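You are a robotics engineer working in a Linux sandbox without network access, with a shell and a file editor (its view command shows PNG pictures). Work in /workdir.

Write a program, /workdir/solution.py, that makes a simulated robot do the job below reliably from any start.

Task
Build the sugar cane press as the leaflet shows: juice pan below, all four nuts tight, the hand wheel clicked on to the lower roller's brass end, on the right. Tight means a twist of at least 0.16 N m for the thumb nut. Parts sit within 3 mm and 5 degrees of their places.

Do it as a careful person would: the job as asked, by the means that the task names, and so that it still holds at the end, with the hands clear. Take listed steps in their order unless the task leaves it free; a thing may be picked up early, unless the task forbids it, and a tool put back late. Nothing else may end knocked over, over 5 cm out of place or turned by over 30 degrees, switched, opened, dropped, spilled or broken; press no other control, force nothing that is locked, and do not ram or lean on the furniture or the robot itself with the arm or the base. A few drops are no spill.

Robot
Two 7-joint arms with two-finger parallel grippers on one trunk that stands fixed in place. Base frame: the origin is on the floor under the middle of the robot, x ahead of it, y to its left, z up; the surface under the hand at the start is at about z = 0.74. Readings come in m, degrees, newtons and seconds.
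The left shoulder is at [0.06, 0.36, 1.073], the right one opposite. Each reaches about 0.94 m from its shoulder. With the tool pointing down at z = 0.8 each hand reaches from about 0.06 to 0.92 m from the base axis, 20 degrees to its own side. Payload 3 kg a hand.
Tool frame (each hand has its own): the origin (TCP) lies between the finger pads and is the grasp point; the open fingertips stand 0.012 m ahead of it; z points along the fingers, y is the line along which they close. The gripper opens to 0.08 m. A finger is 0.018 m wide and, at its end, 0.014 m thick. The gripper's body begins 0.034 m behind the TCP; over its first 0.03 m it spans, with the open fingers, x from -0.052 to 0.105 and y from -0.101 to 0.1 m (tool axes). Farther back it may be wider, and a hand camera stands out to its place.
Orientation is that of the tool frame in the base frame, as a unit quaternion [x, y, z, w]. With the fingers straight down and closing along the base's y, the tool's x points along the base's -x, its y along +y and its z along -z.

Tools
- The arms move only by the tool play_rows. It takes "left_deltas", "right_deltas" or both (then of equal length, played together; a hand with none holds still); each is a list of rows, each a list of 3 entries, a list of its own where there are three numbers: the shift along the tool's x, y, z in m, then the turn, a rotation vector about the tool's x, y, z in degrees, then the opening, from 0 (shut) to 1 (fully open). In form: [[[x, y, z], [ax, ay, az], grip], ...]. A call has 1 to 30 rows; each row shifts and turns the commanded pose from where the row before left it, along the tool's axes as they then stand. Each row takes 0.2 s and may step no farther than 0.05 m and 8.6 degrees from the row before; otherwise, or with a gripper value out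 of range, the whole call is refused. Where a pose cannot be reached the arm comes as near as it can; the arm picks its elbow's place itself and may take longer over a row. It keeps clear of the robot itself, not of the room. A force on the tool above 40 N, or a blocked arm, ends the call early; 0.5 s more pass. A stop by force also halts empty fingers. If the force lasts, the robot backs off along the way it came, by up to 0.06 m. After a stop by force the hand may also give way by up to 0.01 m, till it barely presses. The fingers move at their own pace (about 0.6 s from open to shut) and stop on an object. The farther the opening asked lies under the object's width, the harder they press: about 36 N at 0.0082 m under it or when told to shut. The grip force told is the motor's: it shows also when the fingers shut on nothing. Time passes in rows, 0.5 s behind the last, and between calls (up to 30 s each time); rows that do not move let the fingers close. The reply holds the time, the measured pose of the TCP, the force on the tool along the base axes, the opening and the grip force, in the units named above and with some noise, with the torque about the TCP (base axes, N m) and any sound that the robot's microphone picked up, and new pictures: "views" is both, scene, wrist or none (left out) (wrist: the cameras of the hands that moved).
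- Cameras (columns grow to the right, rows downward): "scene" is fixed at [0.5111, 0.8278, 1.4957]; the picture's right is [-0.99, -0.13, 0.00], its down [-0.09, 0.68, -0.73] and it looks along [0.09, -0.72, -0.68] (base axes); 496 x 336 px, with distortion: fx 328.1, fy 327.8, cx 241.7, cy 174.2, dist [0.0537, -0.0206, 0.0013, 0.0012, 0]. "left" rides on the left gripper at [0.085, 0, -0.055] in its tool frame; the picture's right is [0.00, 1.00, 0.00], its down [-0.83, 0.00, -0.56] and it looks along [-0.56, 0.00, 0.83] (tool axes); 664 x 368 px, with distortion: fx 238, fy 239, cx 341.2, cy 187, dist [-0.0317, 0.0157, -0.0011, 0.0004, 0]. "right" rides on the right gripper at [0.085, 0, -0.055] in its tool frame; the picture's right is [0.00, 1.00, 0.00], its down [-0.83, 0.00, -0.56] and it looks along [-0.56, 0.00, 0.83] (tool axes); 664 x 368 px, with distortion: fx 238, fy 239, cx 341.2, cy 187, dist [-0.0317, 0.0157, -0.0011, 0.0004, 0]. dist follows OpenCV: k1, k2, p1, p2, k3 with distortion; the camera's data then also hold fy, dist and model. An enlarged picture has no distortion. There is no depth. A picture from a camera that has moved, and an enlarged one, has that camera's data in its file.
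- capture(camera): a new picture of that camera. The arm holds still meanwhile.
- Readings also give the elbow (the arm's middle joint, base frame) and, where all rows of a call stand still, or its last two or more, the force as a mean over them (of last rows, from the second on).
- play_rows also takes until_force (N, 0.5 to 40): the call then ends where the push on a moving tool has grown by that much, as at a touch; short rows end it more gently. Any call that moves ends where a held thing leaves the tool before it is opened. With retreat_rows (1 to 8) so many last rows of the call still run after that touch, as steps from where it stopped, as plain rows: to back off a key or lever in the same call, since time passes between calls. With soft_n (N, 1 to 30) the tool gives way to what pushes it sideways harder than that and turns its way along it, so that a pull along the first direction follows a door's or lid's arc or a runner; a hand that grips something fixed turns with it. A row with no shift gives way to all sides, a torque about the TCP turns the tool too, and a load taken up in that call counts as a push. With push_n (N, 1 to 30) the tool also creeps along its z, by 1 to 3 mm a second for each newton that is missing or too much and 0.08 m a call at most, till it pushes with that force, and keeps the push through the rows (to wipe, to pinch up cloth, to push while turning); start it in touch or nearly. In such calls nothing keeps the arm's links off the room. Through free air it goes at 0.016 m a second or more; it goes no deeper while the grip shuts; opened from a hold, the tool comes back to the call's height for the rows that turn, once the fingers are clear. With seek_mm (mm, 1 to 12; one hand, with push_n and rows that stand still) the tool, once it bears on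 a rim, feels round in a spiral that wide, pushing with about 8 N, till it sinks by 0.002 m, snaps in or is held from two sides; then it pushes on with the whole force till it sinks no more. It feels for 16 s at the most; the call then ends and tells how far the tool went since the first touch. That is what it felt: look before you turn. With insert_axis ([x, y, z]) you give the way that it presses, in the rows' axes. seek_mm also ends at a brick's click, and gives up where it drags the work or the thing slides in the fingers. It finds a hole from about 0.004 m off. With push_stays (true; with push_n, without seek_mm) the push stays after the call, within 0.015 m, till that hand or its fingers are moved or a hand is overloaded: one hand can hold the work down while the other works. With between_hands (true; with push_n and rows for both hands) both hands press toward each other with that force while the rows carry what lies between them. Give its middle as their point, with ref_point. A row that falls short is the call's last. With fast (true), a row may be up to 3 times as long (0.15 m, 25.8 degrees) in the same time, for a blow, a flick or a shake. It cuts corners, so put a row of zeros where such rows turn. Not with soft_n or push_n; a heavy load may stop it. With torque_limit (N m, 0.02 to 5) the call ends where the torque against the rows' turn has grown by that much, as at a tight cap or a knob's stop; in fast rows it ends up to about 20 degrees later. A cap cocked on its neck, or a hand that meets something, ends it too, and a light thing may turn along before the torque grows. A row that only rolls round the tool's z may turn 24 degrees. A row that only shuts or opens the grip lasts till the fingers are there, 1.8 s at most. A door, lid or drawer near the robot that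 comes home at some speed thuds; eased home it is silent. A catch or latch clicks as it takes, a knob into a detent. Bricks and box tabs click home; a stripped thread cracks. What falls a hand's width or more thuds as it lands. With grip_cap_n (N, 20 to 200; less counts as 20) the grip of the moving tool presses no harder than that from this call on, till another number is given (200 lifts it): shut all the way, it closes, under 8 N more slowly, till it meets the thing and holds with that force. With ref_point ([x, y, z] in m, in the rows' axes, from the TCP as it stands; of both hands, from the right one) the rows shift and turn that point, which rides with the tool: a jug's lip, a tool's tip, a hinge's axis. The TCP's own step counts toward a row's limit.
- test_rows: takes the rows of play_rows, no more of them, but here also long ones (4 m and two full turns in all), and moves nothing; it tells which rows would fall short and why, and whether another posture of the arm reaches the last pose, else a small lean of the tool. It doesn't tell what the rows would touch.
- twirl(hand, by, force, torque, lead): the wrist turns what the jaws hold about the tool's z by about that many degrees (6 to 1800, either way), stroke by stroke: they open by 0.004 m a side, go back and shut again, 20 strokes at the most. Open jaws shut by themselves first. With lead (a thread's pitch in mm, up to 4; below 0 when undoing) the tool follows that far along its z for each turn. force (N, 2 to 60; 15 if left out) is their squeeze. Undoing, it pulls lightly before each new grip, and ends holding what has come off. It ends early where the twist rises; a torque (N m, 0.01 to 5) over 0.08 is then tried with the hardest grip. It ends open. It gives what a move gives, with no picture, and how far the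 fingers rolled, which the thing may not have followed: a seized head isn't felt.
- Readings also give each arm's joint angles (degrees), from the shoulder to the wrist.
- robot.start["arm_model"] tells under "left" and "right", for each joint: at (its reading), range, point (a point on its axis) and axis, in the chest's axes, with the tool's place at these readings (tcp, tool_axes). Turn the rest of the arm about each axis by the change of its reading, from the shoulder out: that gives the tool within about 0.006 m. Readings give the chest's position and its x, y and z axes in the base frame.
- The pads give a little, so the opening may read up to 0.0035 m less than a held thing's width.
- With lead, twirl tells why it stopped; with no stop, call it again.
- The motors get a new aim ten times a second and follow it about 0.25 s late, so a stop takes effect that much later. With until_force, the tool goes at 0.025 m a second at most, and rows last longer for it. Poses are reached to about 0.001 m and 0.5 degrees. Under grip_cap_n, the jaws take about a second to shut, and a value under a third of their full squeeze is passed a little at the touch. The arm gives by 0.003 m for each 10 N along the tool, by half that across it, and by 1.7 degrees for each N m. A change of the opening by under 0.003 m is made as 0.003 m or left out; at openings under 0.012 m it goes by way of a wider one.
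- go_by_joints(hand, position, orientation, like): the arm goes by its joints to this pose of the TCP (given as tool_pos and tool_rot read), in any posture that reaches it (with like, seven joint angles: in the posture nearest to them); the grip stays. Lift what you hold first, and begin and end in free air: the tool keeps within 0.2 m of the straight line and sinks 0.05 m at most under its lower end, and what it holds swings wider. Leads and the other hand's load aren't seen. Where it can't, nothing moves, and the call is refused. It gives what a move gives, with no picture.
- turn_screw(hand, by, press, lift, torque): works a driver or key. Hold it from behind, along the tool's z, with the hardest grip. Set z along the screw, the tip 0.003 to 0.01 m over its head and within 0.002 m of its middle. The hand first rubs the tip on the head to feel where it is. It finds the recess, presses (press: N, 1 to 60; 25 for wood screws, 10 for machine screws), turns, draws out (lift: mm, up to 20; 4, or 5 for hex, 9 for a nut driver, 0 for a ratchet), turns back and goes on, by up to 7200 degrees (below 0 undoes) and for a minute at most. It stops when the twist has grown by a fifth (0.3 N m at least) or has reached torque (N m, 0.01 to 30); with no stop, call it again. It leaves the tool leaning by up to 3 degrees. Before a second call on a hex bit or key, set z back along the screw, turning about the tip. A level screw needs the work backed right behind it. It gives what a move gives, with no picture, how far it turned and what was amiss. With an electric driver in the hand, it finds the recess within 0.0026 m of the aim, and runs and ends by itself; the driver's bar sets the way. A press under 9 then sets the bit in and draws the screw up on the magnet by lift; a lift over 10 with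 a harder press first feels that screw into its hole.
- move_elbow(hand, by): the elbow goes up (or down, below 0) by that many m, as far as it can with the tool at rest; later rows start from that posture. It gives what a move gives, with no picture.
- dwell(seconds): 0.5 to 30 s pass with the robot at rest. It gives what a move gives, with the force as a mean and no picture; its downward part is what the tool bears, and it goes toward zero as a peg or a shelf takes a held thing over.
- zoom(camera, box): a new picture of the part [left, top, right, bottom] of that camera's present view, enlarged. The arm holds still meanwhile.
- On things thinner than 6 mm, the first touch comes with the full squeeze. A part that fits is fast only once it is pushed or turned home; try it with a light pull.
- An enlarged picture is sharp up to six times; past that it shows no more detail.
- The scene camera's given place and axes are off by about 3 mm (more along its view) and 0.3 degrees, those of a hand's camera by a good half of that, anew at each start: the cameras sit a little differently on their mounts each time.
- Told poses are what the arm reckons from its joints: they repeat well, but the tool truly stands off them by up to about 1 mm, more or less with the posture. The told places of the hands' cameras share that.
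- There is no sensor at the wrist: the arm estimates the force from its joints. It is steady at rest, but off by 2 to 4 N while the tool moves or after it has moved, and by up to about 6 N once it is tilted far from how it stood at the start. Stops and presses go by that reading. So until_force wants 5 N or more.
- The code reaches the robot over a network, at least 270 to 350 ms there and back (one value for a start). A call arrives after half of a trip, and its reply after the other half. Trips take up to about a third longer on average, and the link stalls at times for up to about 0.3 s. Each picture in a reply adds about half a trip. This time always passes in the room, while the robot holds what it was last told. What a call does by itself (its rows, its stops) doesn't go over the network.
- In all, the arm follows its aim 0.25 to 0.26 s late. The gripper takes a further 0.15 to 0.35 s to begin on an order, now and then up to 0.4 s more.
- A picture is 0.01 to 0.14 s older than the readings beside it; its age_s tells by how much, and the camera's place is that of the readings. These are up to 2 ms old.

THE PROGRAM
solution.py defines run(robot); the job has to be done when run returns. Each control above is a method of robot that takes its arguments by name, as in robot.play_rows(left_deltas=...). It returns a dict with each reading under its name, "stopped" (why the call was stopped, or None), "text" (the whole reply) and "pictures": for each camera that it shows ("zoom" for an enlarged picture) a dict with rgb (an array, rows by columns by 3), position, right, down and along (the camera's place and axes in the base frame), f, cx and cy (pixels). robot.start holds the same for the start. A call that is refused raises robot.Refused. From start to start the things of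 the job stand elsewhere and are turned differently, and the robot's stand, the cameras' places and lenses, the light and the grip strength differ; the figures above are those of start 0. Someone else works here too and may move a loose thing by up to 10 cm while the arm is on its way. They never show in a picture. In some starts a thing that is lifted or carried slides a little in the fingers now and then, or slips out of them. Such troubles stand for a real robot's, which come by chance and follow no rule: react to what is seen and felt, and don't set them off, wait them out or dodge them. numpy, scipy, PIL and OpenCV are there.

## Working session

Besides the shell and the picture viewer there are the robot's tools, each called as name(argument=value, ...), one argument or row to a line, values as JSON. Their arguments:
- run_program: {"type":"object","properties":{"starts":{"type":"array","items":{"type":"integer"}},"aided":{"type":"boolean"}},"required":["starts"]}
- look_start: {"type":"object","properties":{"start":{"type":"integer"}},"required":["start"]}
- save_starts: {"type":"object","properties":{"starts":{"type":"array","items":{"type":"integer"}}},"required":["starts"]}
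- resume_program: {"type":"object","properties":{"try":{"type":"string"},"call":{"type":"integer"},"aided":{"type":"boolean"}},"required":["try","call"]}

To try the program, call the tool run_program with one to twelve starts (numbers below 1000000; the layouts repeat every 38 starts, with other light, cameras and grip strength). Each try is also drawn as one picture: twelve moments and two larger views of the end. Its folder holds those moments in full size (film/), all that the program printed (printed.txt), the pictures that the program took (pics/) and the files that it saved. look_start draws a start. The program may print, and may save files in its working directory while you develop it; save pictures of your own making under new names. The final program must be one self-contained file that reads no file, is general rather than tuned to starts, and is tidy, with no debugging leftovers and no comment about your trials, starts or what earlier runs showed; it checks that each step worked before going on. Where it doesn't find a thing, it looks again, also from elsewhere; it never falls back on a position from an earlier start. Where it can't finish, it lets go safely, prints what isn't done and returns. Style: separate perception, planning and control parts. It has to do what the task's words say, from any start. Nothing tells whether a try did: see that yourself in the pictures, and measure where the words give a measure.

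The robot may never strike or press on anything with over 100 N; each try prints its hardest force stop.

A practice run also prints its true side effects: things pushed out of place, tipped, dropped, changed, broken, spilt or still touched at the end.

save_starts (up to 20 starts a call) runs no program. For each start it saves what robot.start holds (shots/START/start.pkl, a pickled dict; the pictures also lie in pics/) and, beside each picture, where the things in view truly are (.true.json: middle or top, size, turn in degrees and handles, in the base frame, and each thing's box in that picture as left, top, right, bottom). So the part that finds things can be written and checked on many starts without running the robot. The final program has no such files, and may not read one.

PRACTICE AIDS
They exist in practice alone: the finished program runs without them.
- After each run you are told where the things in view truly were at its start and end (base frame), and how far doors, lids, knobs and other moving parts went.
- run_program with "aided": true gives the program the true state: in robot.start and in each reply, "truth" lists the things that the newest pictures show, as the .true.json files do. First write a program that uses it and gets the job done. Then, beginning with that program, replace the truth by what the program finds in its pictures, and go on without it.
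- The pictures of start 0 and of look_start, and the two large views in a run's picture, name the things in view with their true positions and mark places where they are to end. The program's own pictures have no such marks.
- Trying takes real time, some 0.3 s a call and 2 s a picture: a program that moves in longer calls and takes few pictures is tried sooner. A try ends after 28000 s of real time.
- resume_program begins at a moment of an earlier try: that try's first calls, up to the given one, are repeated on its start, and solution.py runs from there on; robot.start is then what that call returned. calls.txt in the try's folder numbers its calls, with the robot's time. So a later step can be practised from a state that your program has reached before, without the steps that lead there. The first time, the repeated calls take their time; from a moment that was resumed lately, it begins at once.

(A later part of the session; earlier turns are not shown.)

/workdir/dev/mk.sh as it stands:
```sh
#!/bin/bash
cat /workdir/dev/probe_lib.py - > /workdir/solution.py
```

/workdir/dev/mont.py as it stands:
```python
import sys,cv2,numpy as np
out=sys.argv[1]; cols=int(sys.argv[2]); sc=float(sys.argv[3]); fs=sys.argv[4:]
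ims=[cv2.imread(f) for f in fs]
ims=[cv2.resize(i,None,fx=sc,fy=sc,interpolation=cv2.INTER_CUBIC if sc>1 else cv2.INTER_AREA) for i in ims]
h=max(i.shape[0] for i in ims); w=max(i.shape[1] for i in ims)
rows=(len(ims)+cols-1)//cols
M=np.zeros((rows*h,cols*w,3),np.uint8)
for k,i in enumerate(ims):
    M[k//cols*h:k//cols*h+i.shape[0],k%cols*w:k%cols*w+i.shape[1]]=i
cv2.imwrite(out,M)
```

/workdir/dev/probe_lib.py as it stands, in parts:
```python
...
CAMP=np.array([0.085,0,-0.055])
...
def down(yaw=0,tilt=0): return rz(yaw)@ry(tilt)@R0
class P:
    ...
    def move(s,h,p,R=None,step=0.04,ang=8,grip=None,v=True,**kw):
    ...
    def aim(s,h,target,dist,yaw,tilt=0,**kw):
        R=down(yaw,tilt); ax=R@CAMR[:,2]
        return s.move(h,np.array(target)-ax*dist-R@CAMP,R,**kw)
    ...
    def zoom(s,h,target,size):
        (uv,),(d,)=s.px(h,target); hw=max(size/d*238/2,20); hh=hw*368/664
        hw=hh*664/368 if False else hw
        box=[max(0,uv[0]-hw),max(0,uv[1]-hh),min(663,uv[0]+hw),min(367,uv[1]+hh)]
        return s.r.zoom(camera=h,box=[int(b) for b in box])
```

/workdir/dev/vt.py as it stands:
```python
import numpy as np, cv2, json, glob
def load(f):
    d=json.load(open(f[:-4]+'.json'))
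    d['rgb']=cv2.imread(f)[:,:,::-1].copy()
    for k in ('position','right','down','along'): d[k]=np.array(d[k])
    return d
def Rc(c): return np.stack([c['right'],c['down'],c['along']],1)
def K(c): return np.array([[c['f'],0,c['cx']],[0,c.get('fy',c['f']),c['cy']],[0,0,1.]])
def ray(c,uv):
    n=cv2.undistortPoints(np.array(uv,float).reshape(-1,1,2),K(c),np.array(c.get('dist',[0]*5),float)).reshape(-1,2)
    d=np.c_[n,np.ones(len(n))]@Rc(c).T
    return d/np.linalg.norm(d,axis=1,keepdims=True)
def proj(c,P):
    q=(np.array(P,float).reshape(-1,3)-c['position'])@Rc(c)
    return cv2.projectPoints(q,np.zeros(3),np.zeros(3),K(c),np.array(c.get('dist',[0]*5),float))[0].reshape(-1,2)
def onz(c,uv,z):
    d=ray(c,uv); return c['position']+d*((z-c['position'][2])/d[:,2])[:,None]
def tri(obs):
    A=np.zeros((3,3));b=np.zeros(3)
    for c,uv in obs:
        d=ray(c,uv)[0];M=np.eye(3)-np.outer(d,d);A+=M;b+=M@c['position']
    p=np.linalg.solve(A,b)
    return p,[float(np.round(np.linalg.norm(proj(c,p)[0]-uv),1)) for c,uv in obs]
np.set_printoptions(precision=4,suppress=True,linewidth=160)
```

View /tmp/m.png

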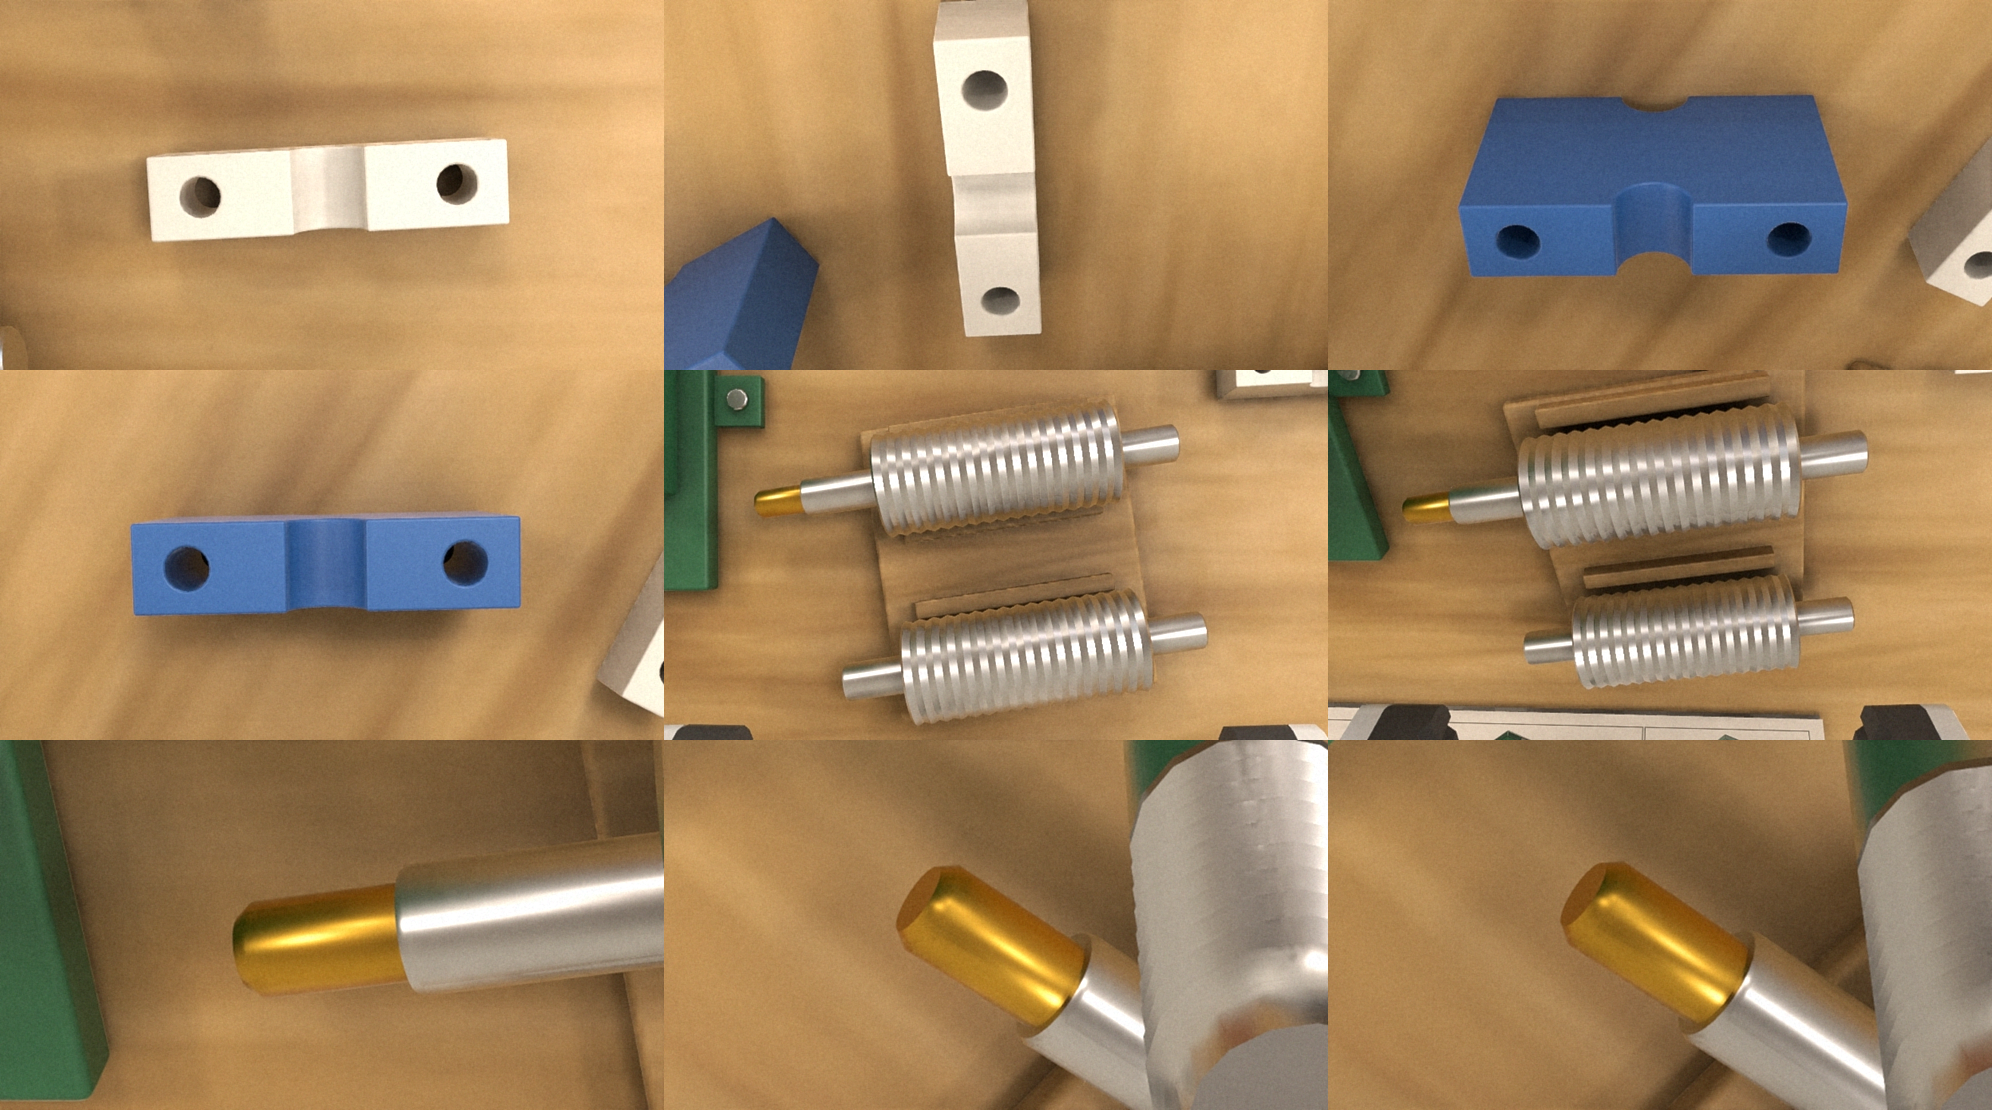

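View /tmp/m2.png

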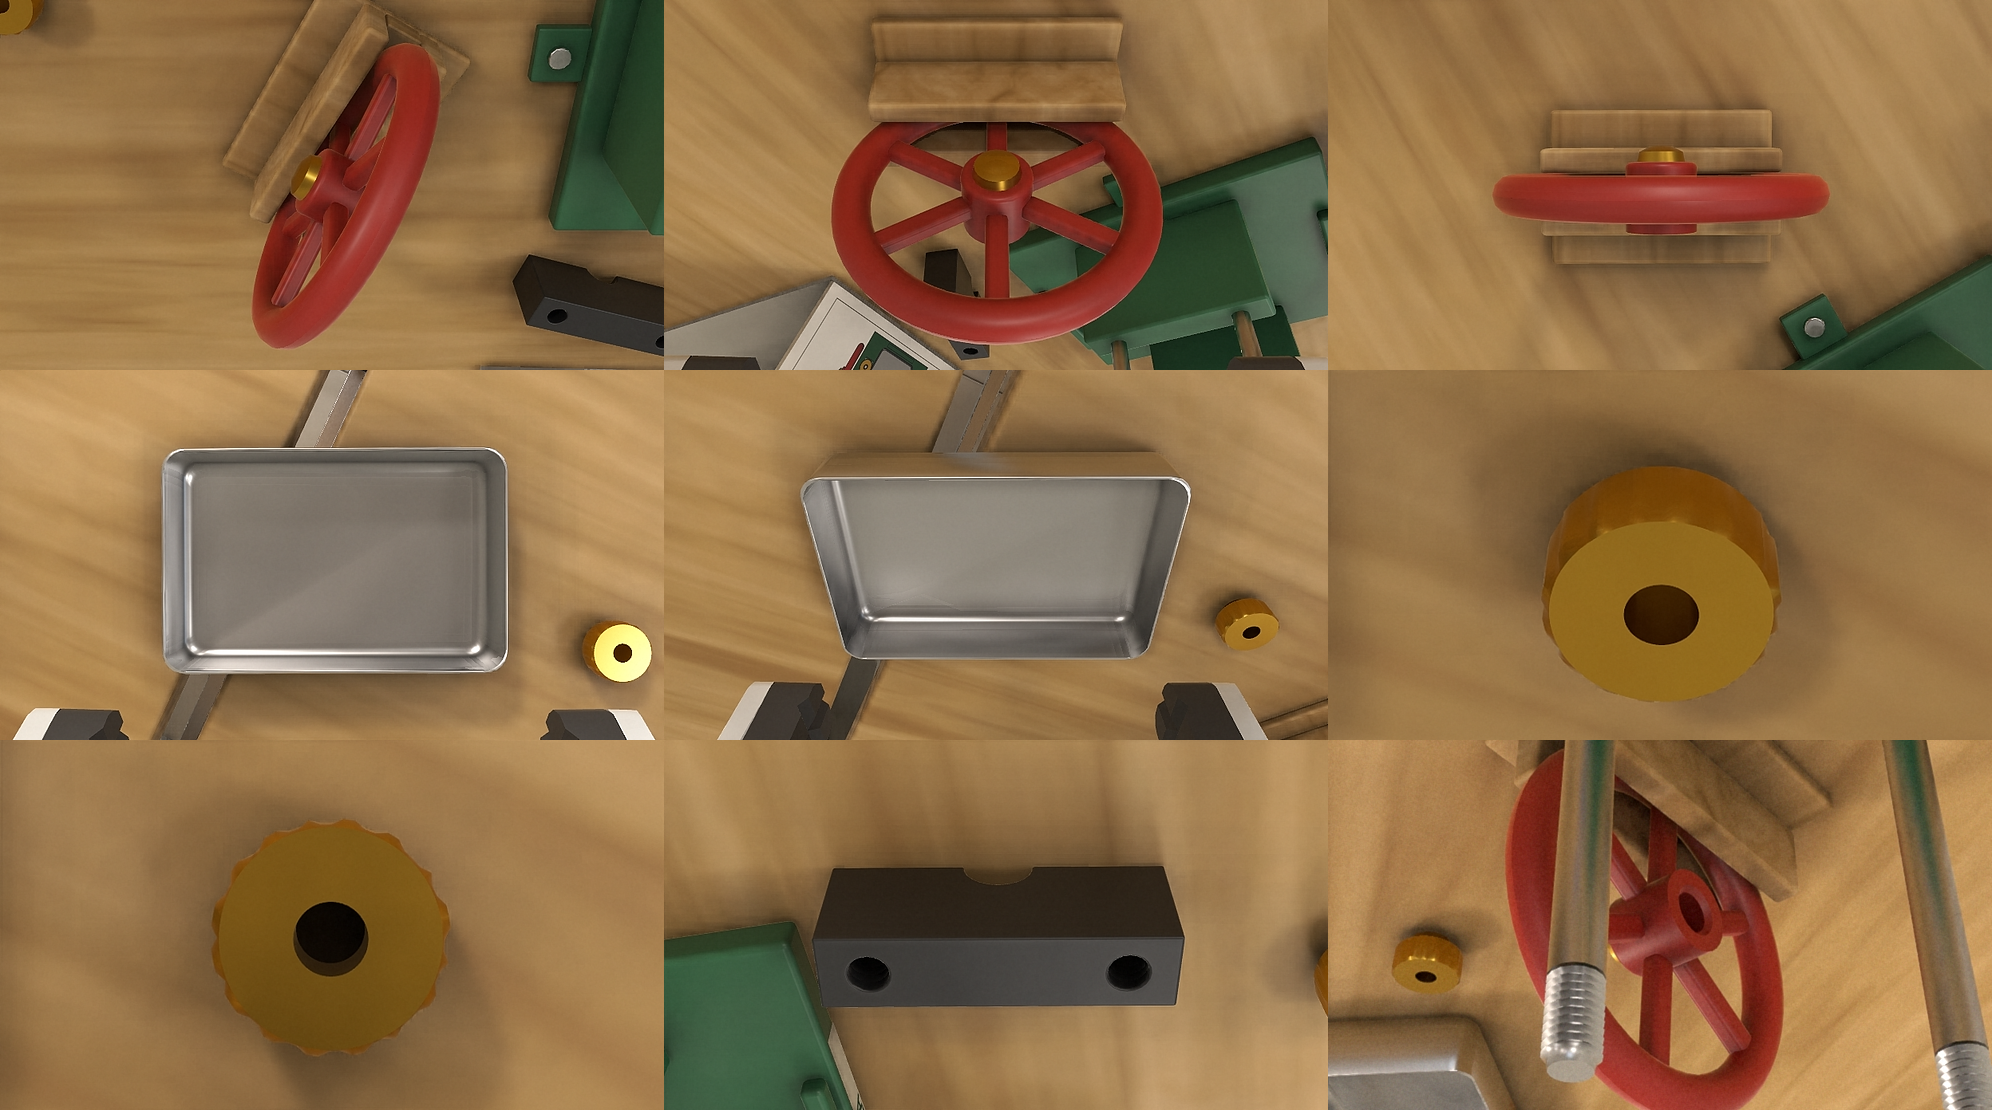

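```bash
cd /workdir; dev/mk.sh <<'E'
def run(robot):
    m=P(robot)
    m.move('right',[0.5,-0.12,1.05],down())
    m.move('left',[0.5,0.3,1.15],down())
    T=[0.48,-0.12,1.15]
    m.aim('left',T,0.5,-90,-50); m.zoom('left',T,0.6); m.zoom('left',[0.47,-0.12,1.1],0.3)
    m.move('right',[0.5,-0.12,1.05],down(-90)); m.zoom('left',[0.5,-0.12,1.15],0.6); m.zoom('left',[0.5,-0.12,1.1],0.3)
    m.move('right',[0.5,-0.12,1.05],down(90),grip=0.25); m.zoom('left',[0.5,-0.12,1.15],0.6); m.zoom('left',[0.5,-0.12,1.07],0.12)
    for n in ('test_rows','twirl','go_by_joints','play_rows'): print(getattr(robot,n).__doc__)
    r=robot.test_rows(right_deltas=[[[0.5,0,0],[0,0,0],1],[[-1.2,0,0],[0,0,0],1]]); print(r)
E
```

```text
(no output)
```

run_program(
  starts=[8],
  aided=true,
)

```text
start 8: the program ran to its end; ended at 16 s after 12 calls; force stops 0; side effects: none; picture: runs/007_start8/film.png
truly, at the start (base frame, m): juice pan middle [0.546, -0.265, 0.755], turned 25.0 degrees; bottom bearing middle [0.543, 0.552, 0.751], turned -177.0 degrees; bottom bearing middle [0.388, 0.604, 0.751], turned -138.0 degrees; spacer bearing middle [0.427, 0.252, 0.765], turned -118.0 degrees; spacer bearing middle [0.454, 0.504, 0.765], turned -59.0 degrees; clamp bearing middle [0.416, 0.109, 0.756], turned -100.0 degrees; clamp bearing middle [0.69, 0.137, 0.756], turned 163.0 degrees; drive roller middle [0.594, 0.393, 0.77], turned -172.0 degrees; plain roller middle [0.672, 0.418, 0.77], turned -172.0 degrees; thumb nut middle [0.323, 0.144, 0.748], turned -173.0 degrees; thumb nut middle [0.387, 0.029, 0.748], turned -6.0 degrees; thumb nut middle [0.378, -0.022, 0.748], turned -177.0 degrees; thumb nut middle [0.53, -0.128, 0.748], turned -110.0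 degrees; hand wheel middle [0.584, -0.001, 0.805], turned 60.0 degrees; wheel holder middle [0.586, 0.003, 0.757], turned -120.0 degrees; roller rest middle [0.63, 0.412, 0.748], turned -82.0 degrees
truly, at the end (base frame, m): juice pan middle [0.546, -0.265, 0.755], turned 25.0 degrees; bottom bearing middle [0.543, 0.552, 0.751], turned -177.0 degrees; bottom bearing middle [0.388, 0.604, 0.751], turned -138.0 degrees; spacer bearing middle [0.427, 0.252, 0.765], turned -118.0 degrees; spacer bearing middle [0.454, 0.504, 0.765], turned -59.0 degrees; clamp bearing middle [0.416, 0.109, 0.756], turned -100.0 degrees; clamp bearing middle [0.69, 0.137, 0.756], turned 163.0 degrees; drive roller middle [0.594, 0.393, 0.77], turned -172.0 degrees; plain roller middle [0.672, 0.418, 0.77], turned -172.0 degrees; thumb nut middle [0.323, 0.144, 0.748], turned -173.0 degrees; thumb nut middle [0.387, 0.029, 0.748], turned -6.0 degrees; thumb nut middle [0.378, -0.022, 0.748], turned -177.0 degrees; thumb nut middle [0.53, -0.128, 0.748], turned -110.0 degrees; hand wheel middle [0.584, -0.001, 0.805], turned 60.0 degrees; wheel holder middle [0.586, 0.003, 0.757], turned -120.0 degrees
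2 (row 1: joint 2, 7 at its end (1 is at the shoulder); short by 0.491 m and 1.0 degrees; another posture of the arm reaches the last pose)', 'right hand would fall short': 'row 1, 2 (row 1: joint 2, 7 at its end (1 is at the shoulder); short by 0.491 m and 1.0 degrees; another posture of the arm reaches the last pose)', 'truth': [{'name': 'juice pan', 'centre': [0.546, -0.265, 0.755], 'size': [0.098, 0.15, 0.03], 'yaw': 25.0, 'tilt': 0, 'foot_top_z': [0.74, 0.77]}, {'name': 'bottom bearing', 'centre': [0.543, 0.552, 0.751], 'size': [0.02, 0.084, 0.022], 'yaw': -177.0, 'tilt': 0, 'foot_top_z': [0.74, 0.762]}, {'name': 'bottom bearing', 'centre': [0.388, 0.604, 0.751], 'size': [0.02, 0.084, 0.022], 'yaw': -138.0, 'tilt': 0, 'foot_top_z': [0.74, 0.762]}, {'name': 'spacer bearing', 'centre': [0.427, 0.252, 0.765], 'size': [0.02, 0.084, 0.05], 'yaw': -118.0, 'tilt': 0, 'foot_top_z': [0.74, 0.79]}, {'name': 'spacer bearing', 'centre': [0.454, 0.504, 0.765], 'size': [0.02, 0.084, 0.05], 'yaw': -59.0, 'tilt': 0, 'foot_top_z': [0.74, 0.79]}, {'name': 'clamp bearing', 'centre': [0.416, 0.109, 0.756], 'size': [0.02, 0.084, 0.032], 'yaw': -100.0, 'tilt': 0, 'foot_top_z': [0.74, 0.772]}, {'name': 'clamp bearing', 'centre': [0.69, 0.137, 0.756], 'size': [0.02, 0.084, 0.032], 'yaw': 163.0, 'tilt': 0, 'foot_top_z': [0.74, 0.772]}, {'name': 'drive roller', 'centre': [0.594, 0.393, 0.77], 'size': [0.044, 0.044, 0.178], 'yaw': -172.0, 'tilt': 90, 'foot_top_z': [0.746, 0.794]}, {'name': 'plain roller', 'centre': [0.672, 0.418, 0.77], 'size': [0.044, 0.044, 0.152], 'yaw': -172.0, 'tilt': 90, 'foot_top_z': [0.746, 0.794]}, {'name': 'thumb nut', 'centre': [0.323, 0.144, 0.748], 'size': [0.028, 0.028, 0.017], 'yaw': -173.0, 'tilt': 0, 'foot_top_z': [0.74, 0.757]}, {'name': 'thumb nut', 'centre':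 [0.387, 0.029, 0.748], 'size': [0.028, 0.028, 0.017], 'yaw': -6.0, 'tilt': 0, 'foot_top_z': [0.74, 0.757]}, {'name': 'thumb nut', 'centre': [0.378, -0.022, 0.748], 'size': [0.028, 0.028, 0.017], 'yaw': -177.0, 'tilt': 0, 'foot_top_z': [0.74, 0.757]}, {'name': 'thumb nut', 'centre': [0.53, -0.128, 0.748], 'size': [0.028, 0.028, 0.017], 'yaw': -110.0, 'tilt': 0, 'foot_top_z': [0.74, 0.757]}, {'name': 'hand wheel', 'centre': [0.584, -0.001, 0.805], 'size': [0.119, 0.119, 0.031], 'yaw': 60.0, 'tilt': 92, 'foot_top_z': [0.745, 0.865]}, {'name': 'wheel holder', 'centre': [0.586, 0.003, 0.757], 'size': [0.07, 0.1, 0.034], 'yaw': -120.0, 'tilt': 0, 'foot_top_z': [0.74, 0.774]}], 'pictures': {}}
```

```bash
cd /workdir; cut -c1-300 runs/007_start8/printed.txt | head -12; ls runs/007_start8/pics/*zoom.png; python3 dev/mont.py /tmp/m.png 3 1 $(ls runs/007_start8/pics/*zoom.png | head -9)
```

```text
right at [ 0.5005 -0.1196  1.0502] err mm [0.5 0.4 0.2] deg [ 0.   -0.23  0.  ] F [-0.4, 1.0, 0.5] w 0.0799 J [20.4, -6.6, 8.0, 129.4, 1.0, 56.9, 27.9] None
left at [0.5001 0.3    1.1502] err mm [0.1 0.  0.2] deg [0.11 0.   0.  ] F [-0.1, 2.4, 0.9] w 0.0799 J [0.1, -20.9, 6.8, 128.7, 2.4, 72.0, 5.7] None
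left at [0.4799 0.2806 1.2294] err mm [-0.1 -0.1  0. ] deg [ 0.09 -0.39 -0.26] F [0.1, 0.7, -0.1] w 0.0799 J [28.7, -29.0, -31.1, 129.4, 36.4, 77.9, -98.1] None
right at [ 0.5005 -0.1198  1.0503] err mm [0.5 0.2 0.3] deg [-0.    0.16 -0.08] F [-0.5, 0.6, 0.8] w 0.0799 J [15.3, -6.5, 13.0, 129.2, 1.8, 57.4, 117.3] None
right at [ 0.4999 -0.1211  1.0501] err mm [-0.1 -1.1  0.1] deg [  0.     0.   128.64] F [-0.5, 0.4, 0.2] w 0.0195 J [-80.8, -98.6, 61.8, 122.0, 82.0, 118.4, 118.7] None
None
None
None
None
{'stopped': None, 'text': 'right hand would fall short: row 1, 2 (row 1: joint 2, 7 at its end (1 is at the shoulder); short by 0.491 m and 1.0 degrees; another posture of the arm reaches the last pose)', 'right hand would fall short': 'row 1, 2 (row 1: joint 2, 7 at its end (1 is at the shoulder); 
runs/007_start8/pics/005_zoom.png
runs/007_start8/pics/006_zoom.png
runs/007_start8/pics/008_zoom.png
runs/007_start8/pics/009_zoom.png
runs/007_start8/pics/012_zoom.png
runs/007_start8/pics/013_zoom.png
```

View /tmp/m.png

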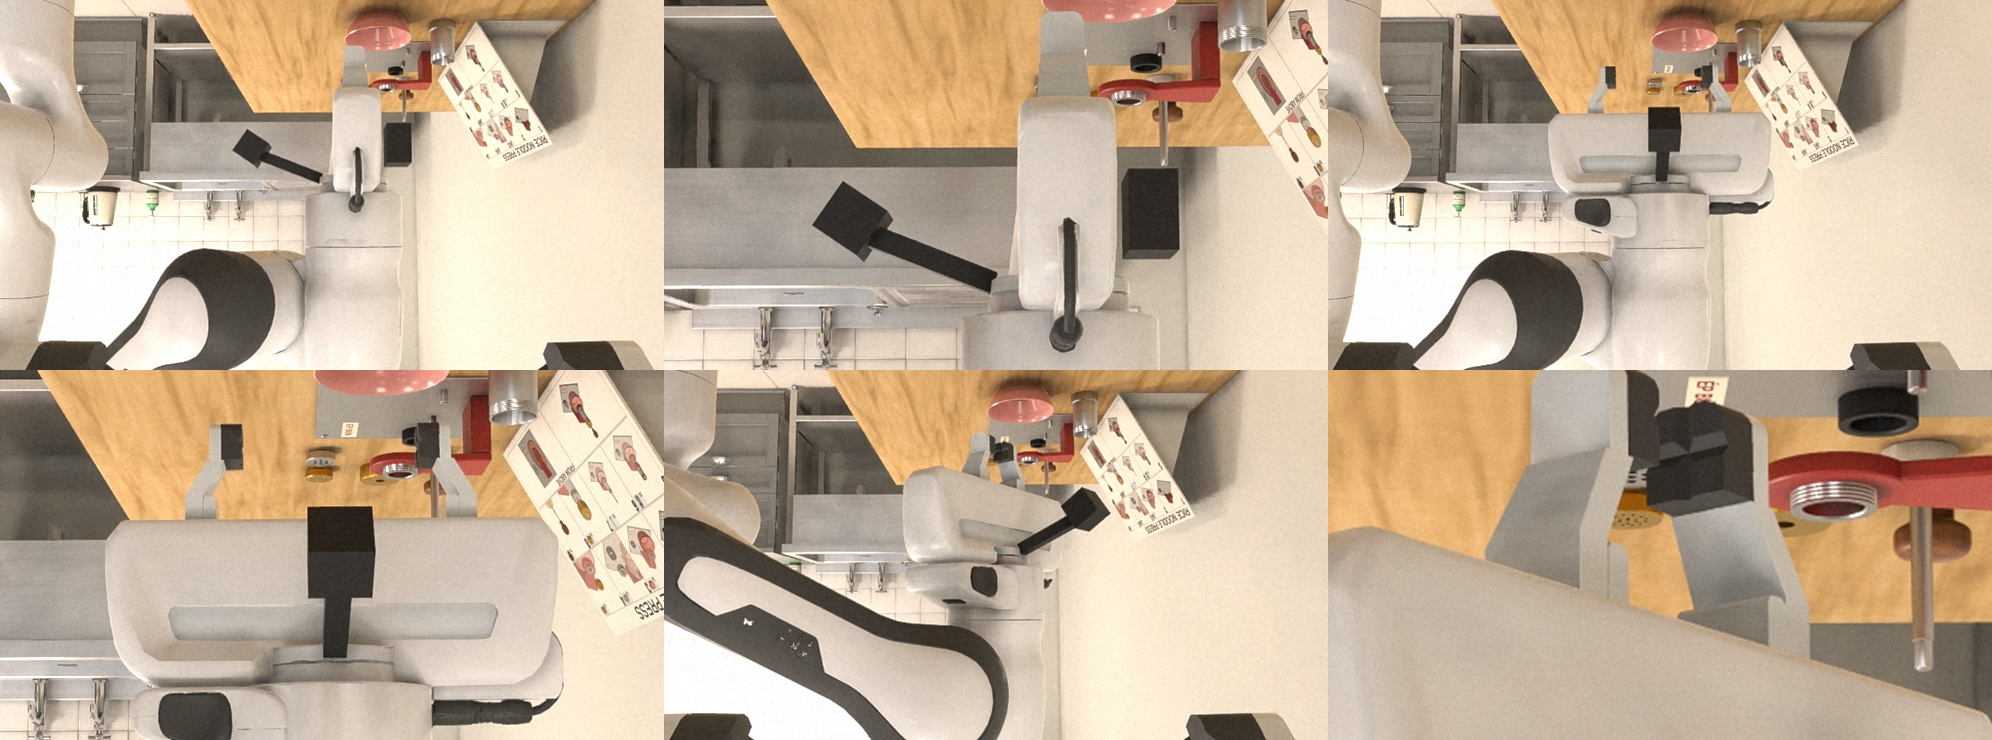

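```bash
cd /workdir/dev; python3 -c "
from vt import *
L=lambda n:load(f'../runs/007_start8/pics/{n:03d}_zoom.png')
def ony(c,uv,y):
    d=ray(c,uv); return c['position']+d*((y-c['position'][1])/d[:,1])[:,None]
c=L(6); T=np.array([0.5005,-0.1196,1.0502])
def f(name,pts,y):
    p=(ony(c,np.array(pts)-[664,0],T[1]+y)-T)*[-1,1,-1]*1000; print(name,p[:,[0,2]].round(1).tolist())
f('cam',[[843,181],[812,221],[864,260],[893,216]],0.012)
f('stick',[[880,228],[870,245],[997,273],[990,291]],0.005)
f('box',[[1122,169],[1179,169],[1179,258],[1122,258]],0.0)
f('box',[[1129,169],[1179,169],[1179,252]],0.03)
f('hand',[[1020,100],[1113,100],[1017,300],[1116,300]],0.09)
f('hand0',[[1003,270],[1120,280],[962,315],[1160,315]],0.0)
f('finger',[[1043,12],[1085,12],[1040,55],[1087,55],[1036,97],[1092,97]],0.05)
c=L(9); T=np.array([0.5005,-0.1198,1.0503])
def g(name,pts,x):
    p=(ony(c,np.array(pts)-[0,370],T[1]+x)-T)*[1,1,-1]*1000; print(name,p[:,[0,2]].round(1).tolist())
g('finger',[[210,424],[242,424],[242,468],[222,468],[210,459],[186,497],[186,520],[218,520],[418,423],[450,423],[476,497]],0.009)
g('hand',[[130,521],[106,545],[540,518],[558,540],[120,660],[545,680]],0.02)
g('cam',[[307,506],[375,506],[375,598],[307,598]],0.09)
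g('link7',[[131,700],[432,700],[563,660]],0.03)
c=L(5); T=np.array([0.5005,-0.1196,1.0502])
p=(ony(c,[[305,200],[401,200],[305,300],[415,330],[205,250],[160,290]],T[1])-T)*[-1,1,-1]*1000; print(p.round())
"
python3 -c "
import pickle,numpy as np
for s in (0,5,8):
    st=pickle.load(open(f'../shots/{s}/start.pkl','rb'))
    for h in ('left','right'):
        m=st['arm_model'][h]; print(h,m['point'][0],m['range'][-1])
    print({k:[p[k] for p in st['pictures'].values()] for k in ('f','cx','cy','fy')})
"
```

```text
cam [[97.7, -49.5], [111.2, -67.3], [88.1, -84.7], [75.5, -65.2]]
stick [[82.1, -69.4], [86.5, -77.1], [29.9, -89.9], [33.0, -97.9]]
box [[-26.7, -42.1], [-52.5, -42.2], [-51.8, -82.8], [-26.2, -82.7]]
box [[-26.9, -48.5], [-48.2, -48.6], [-47.5, -84.2]]
hand [[19.5, -35.0], [-15.3, -35.2], [20.9, -110.1], [-15.4, -110.2]]
hand0 [[27.3, -87.9], [-25.1, -92.7], [45.7, -108.1], [-42.8, -108.5]]
finger [[9.8, 13.3], [-7.6, 13.2], [11.1, -5.0], [-8.2, -5.0], [12.9, -22.6], [-10.1, -22.7]]
finger [[-56.6, 10.6], [-42.1, 10.5], [-42.1, -9.9], [-51.1, -9.8], [-56.5, -5.7], [-67.2, -23.1], [-67.2, -33.6], [-52.8, -33.7], [37.6, 10.6], [52.1, 10.6], [63.2, -23.7]]
hand [[-90.7, -36.6], [-101.1, -47.2], [89.2, -36.0], [96.8, -45.8], [-94.4, -97.9], [89.5, -107.3]]
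cam [[-14.0, -47.6], [11.5, -47.7], [11.1, -82.6], [-14.2, -82.5]]
link7 [[-88.0, -116.0], [39.2, -116.5], [95.0, -99.7]]
[[  46.    0. -113.]
 [ -42.    0. -114.]
 [  46.   -0. -203.]
 [ -52.   -0. -230.]
 [ 137.    0. -158.]
 [ 176.    0. -194.]]
left [0.06, 0.36, 0.0] [-209.0, 119.0]
right [0.06, -0.36, 0.0] [-209.0, 119.0]
{'f': [328.1, 238.0, 238.0], 'cx': [241.7, 341.2, 341.2], 'cy': [174.2, 187.0, 187.0], 'fy': [327.8, 239.0, 239.0]}
left [0.06, 0.36, 0.0] [-209.0, 119.0]
right [0.06, -0.36, 0.0] [-209.0, 119.0]
{'f': [459.8, 238.0, 238.0], 'cx': [241.7, 341.2, 341.2], 'cy': [174.2, 187.0, 187.0], 'fy': [459.4, 239.0, 239.0]}
left [0.06, 0.36, 0.0] [-209.0, 119.0]
right [0.06, -0.36, 0.0] [-209.0, 119.0]
{'f': [459.8, 238.0, 238.0], 'cx': [241.7, 341.2, 341.2], 'cy': [174.2, 187.0, 187.0], 'fy': [459.4, 239.0, 239.0]}
```

```bash
cd /workdir
dev/mk.sh <<'E'
import json,cv2
def run(robot):
    m=P(robot); truth={}
    def note(r):
        for t in r.get('truth',[]): truth[t['name']+str(t['centre'])]=t
        return r
    note(robot.start)
    def cam(h,c,yaw,tilt):
        R=down(yaw,tilt); m.move(h,np.array(c)-R@CAMP,R,v=False)
    G=[]
    def shot(h):
        r=note(robot.zoom(camera=h,box=[0,0,664,368])); p=r['pictures']['zoom']
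        im=p['rgb'].astype(float); v,u=np.nonzero((im[...,1]>1.3*im[...,0])&(im[...,1]>1.1*im[...,2])&(im[...,1]>25))
        d=np.outer((u-p['cx'])/p['f'],p['right'])+np.outer((v-p['cy'])/p['f'],p['down'])+p['along']
        G.append(p['position']+d*((0.76-p['position'][2])/d[:,2])[:,None])
    cam('left',[0.56,0.45,1.17],0,28); shot('left')
    cam('right',[0.62,-0.02,1.17],0,28); shot('right')
    cam('right',[0.56,-0.3,1.17],0,28); shot('right')
    cam('left',[0.62,0.2,1.17],0,28); shot('left')
    F=np.median(np.vstack(G),0); F[2]=0.83; print('F',F)
    m.move('right',[0.4,-0.42,1.1],down(),v=False)
    for yaw,tilt,d in ((0,25,0.3),(-90,20,0.3),(-180,34,0.3)):
        m.aim('left',F,d,yaw if yaw>-180 else -179,tilt); m.zoom('left',F,0.42)
    json.dump(list(truth.values()),open('truth.json','w'))
E
```

```text
(no output)
```

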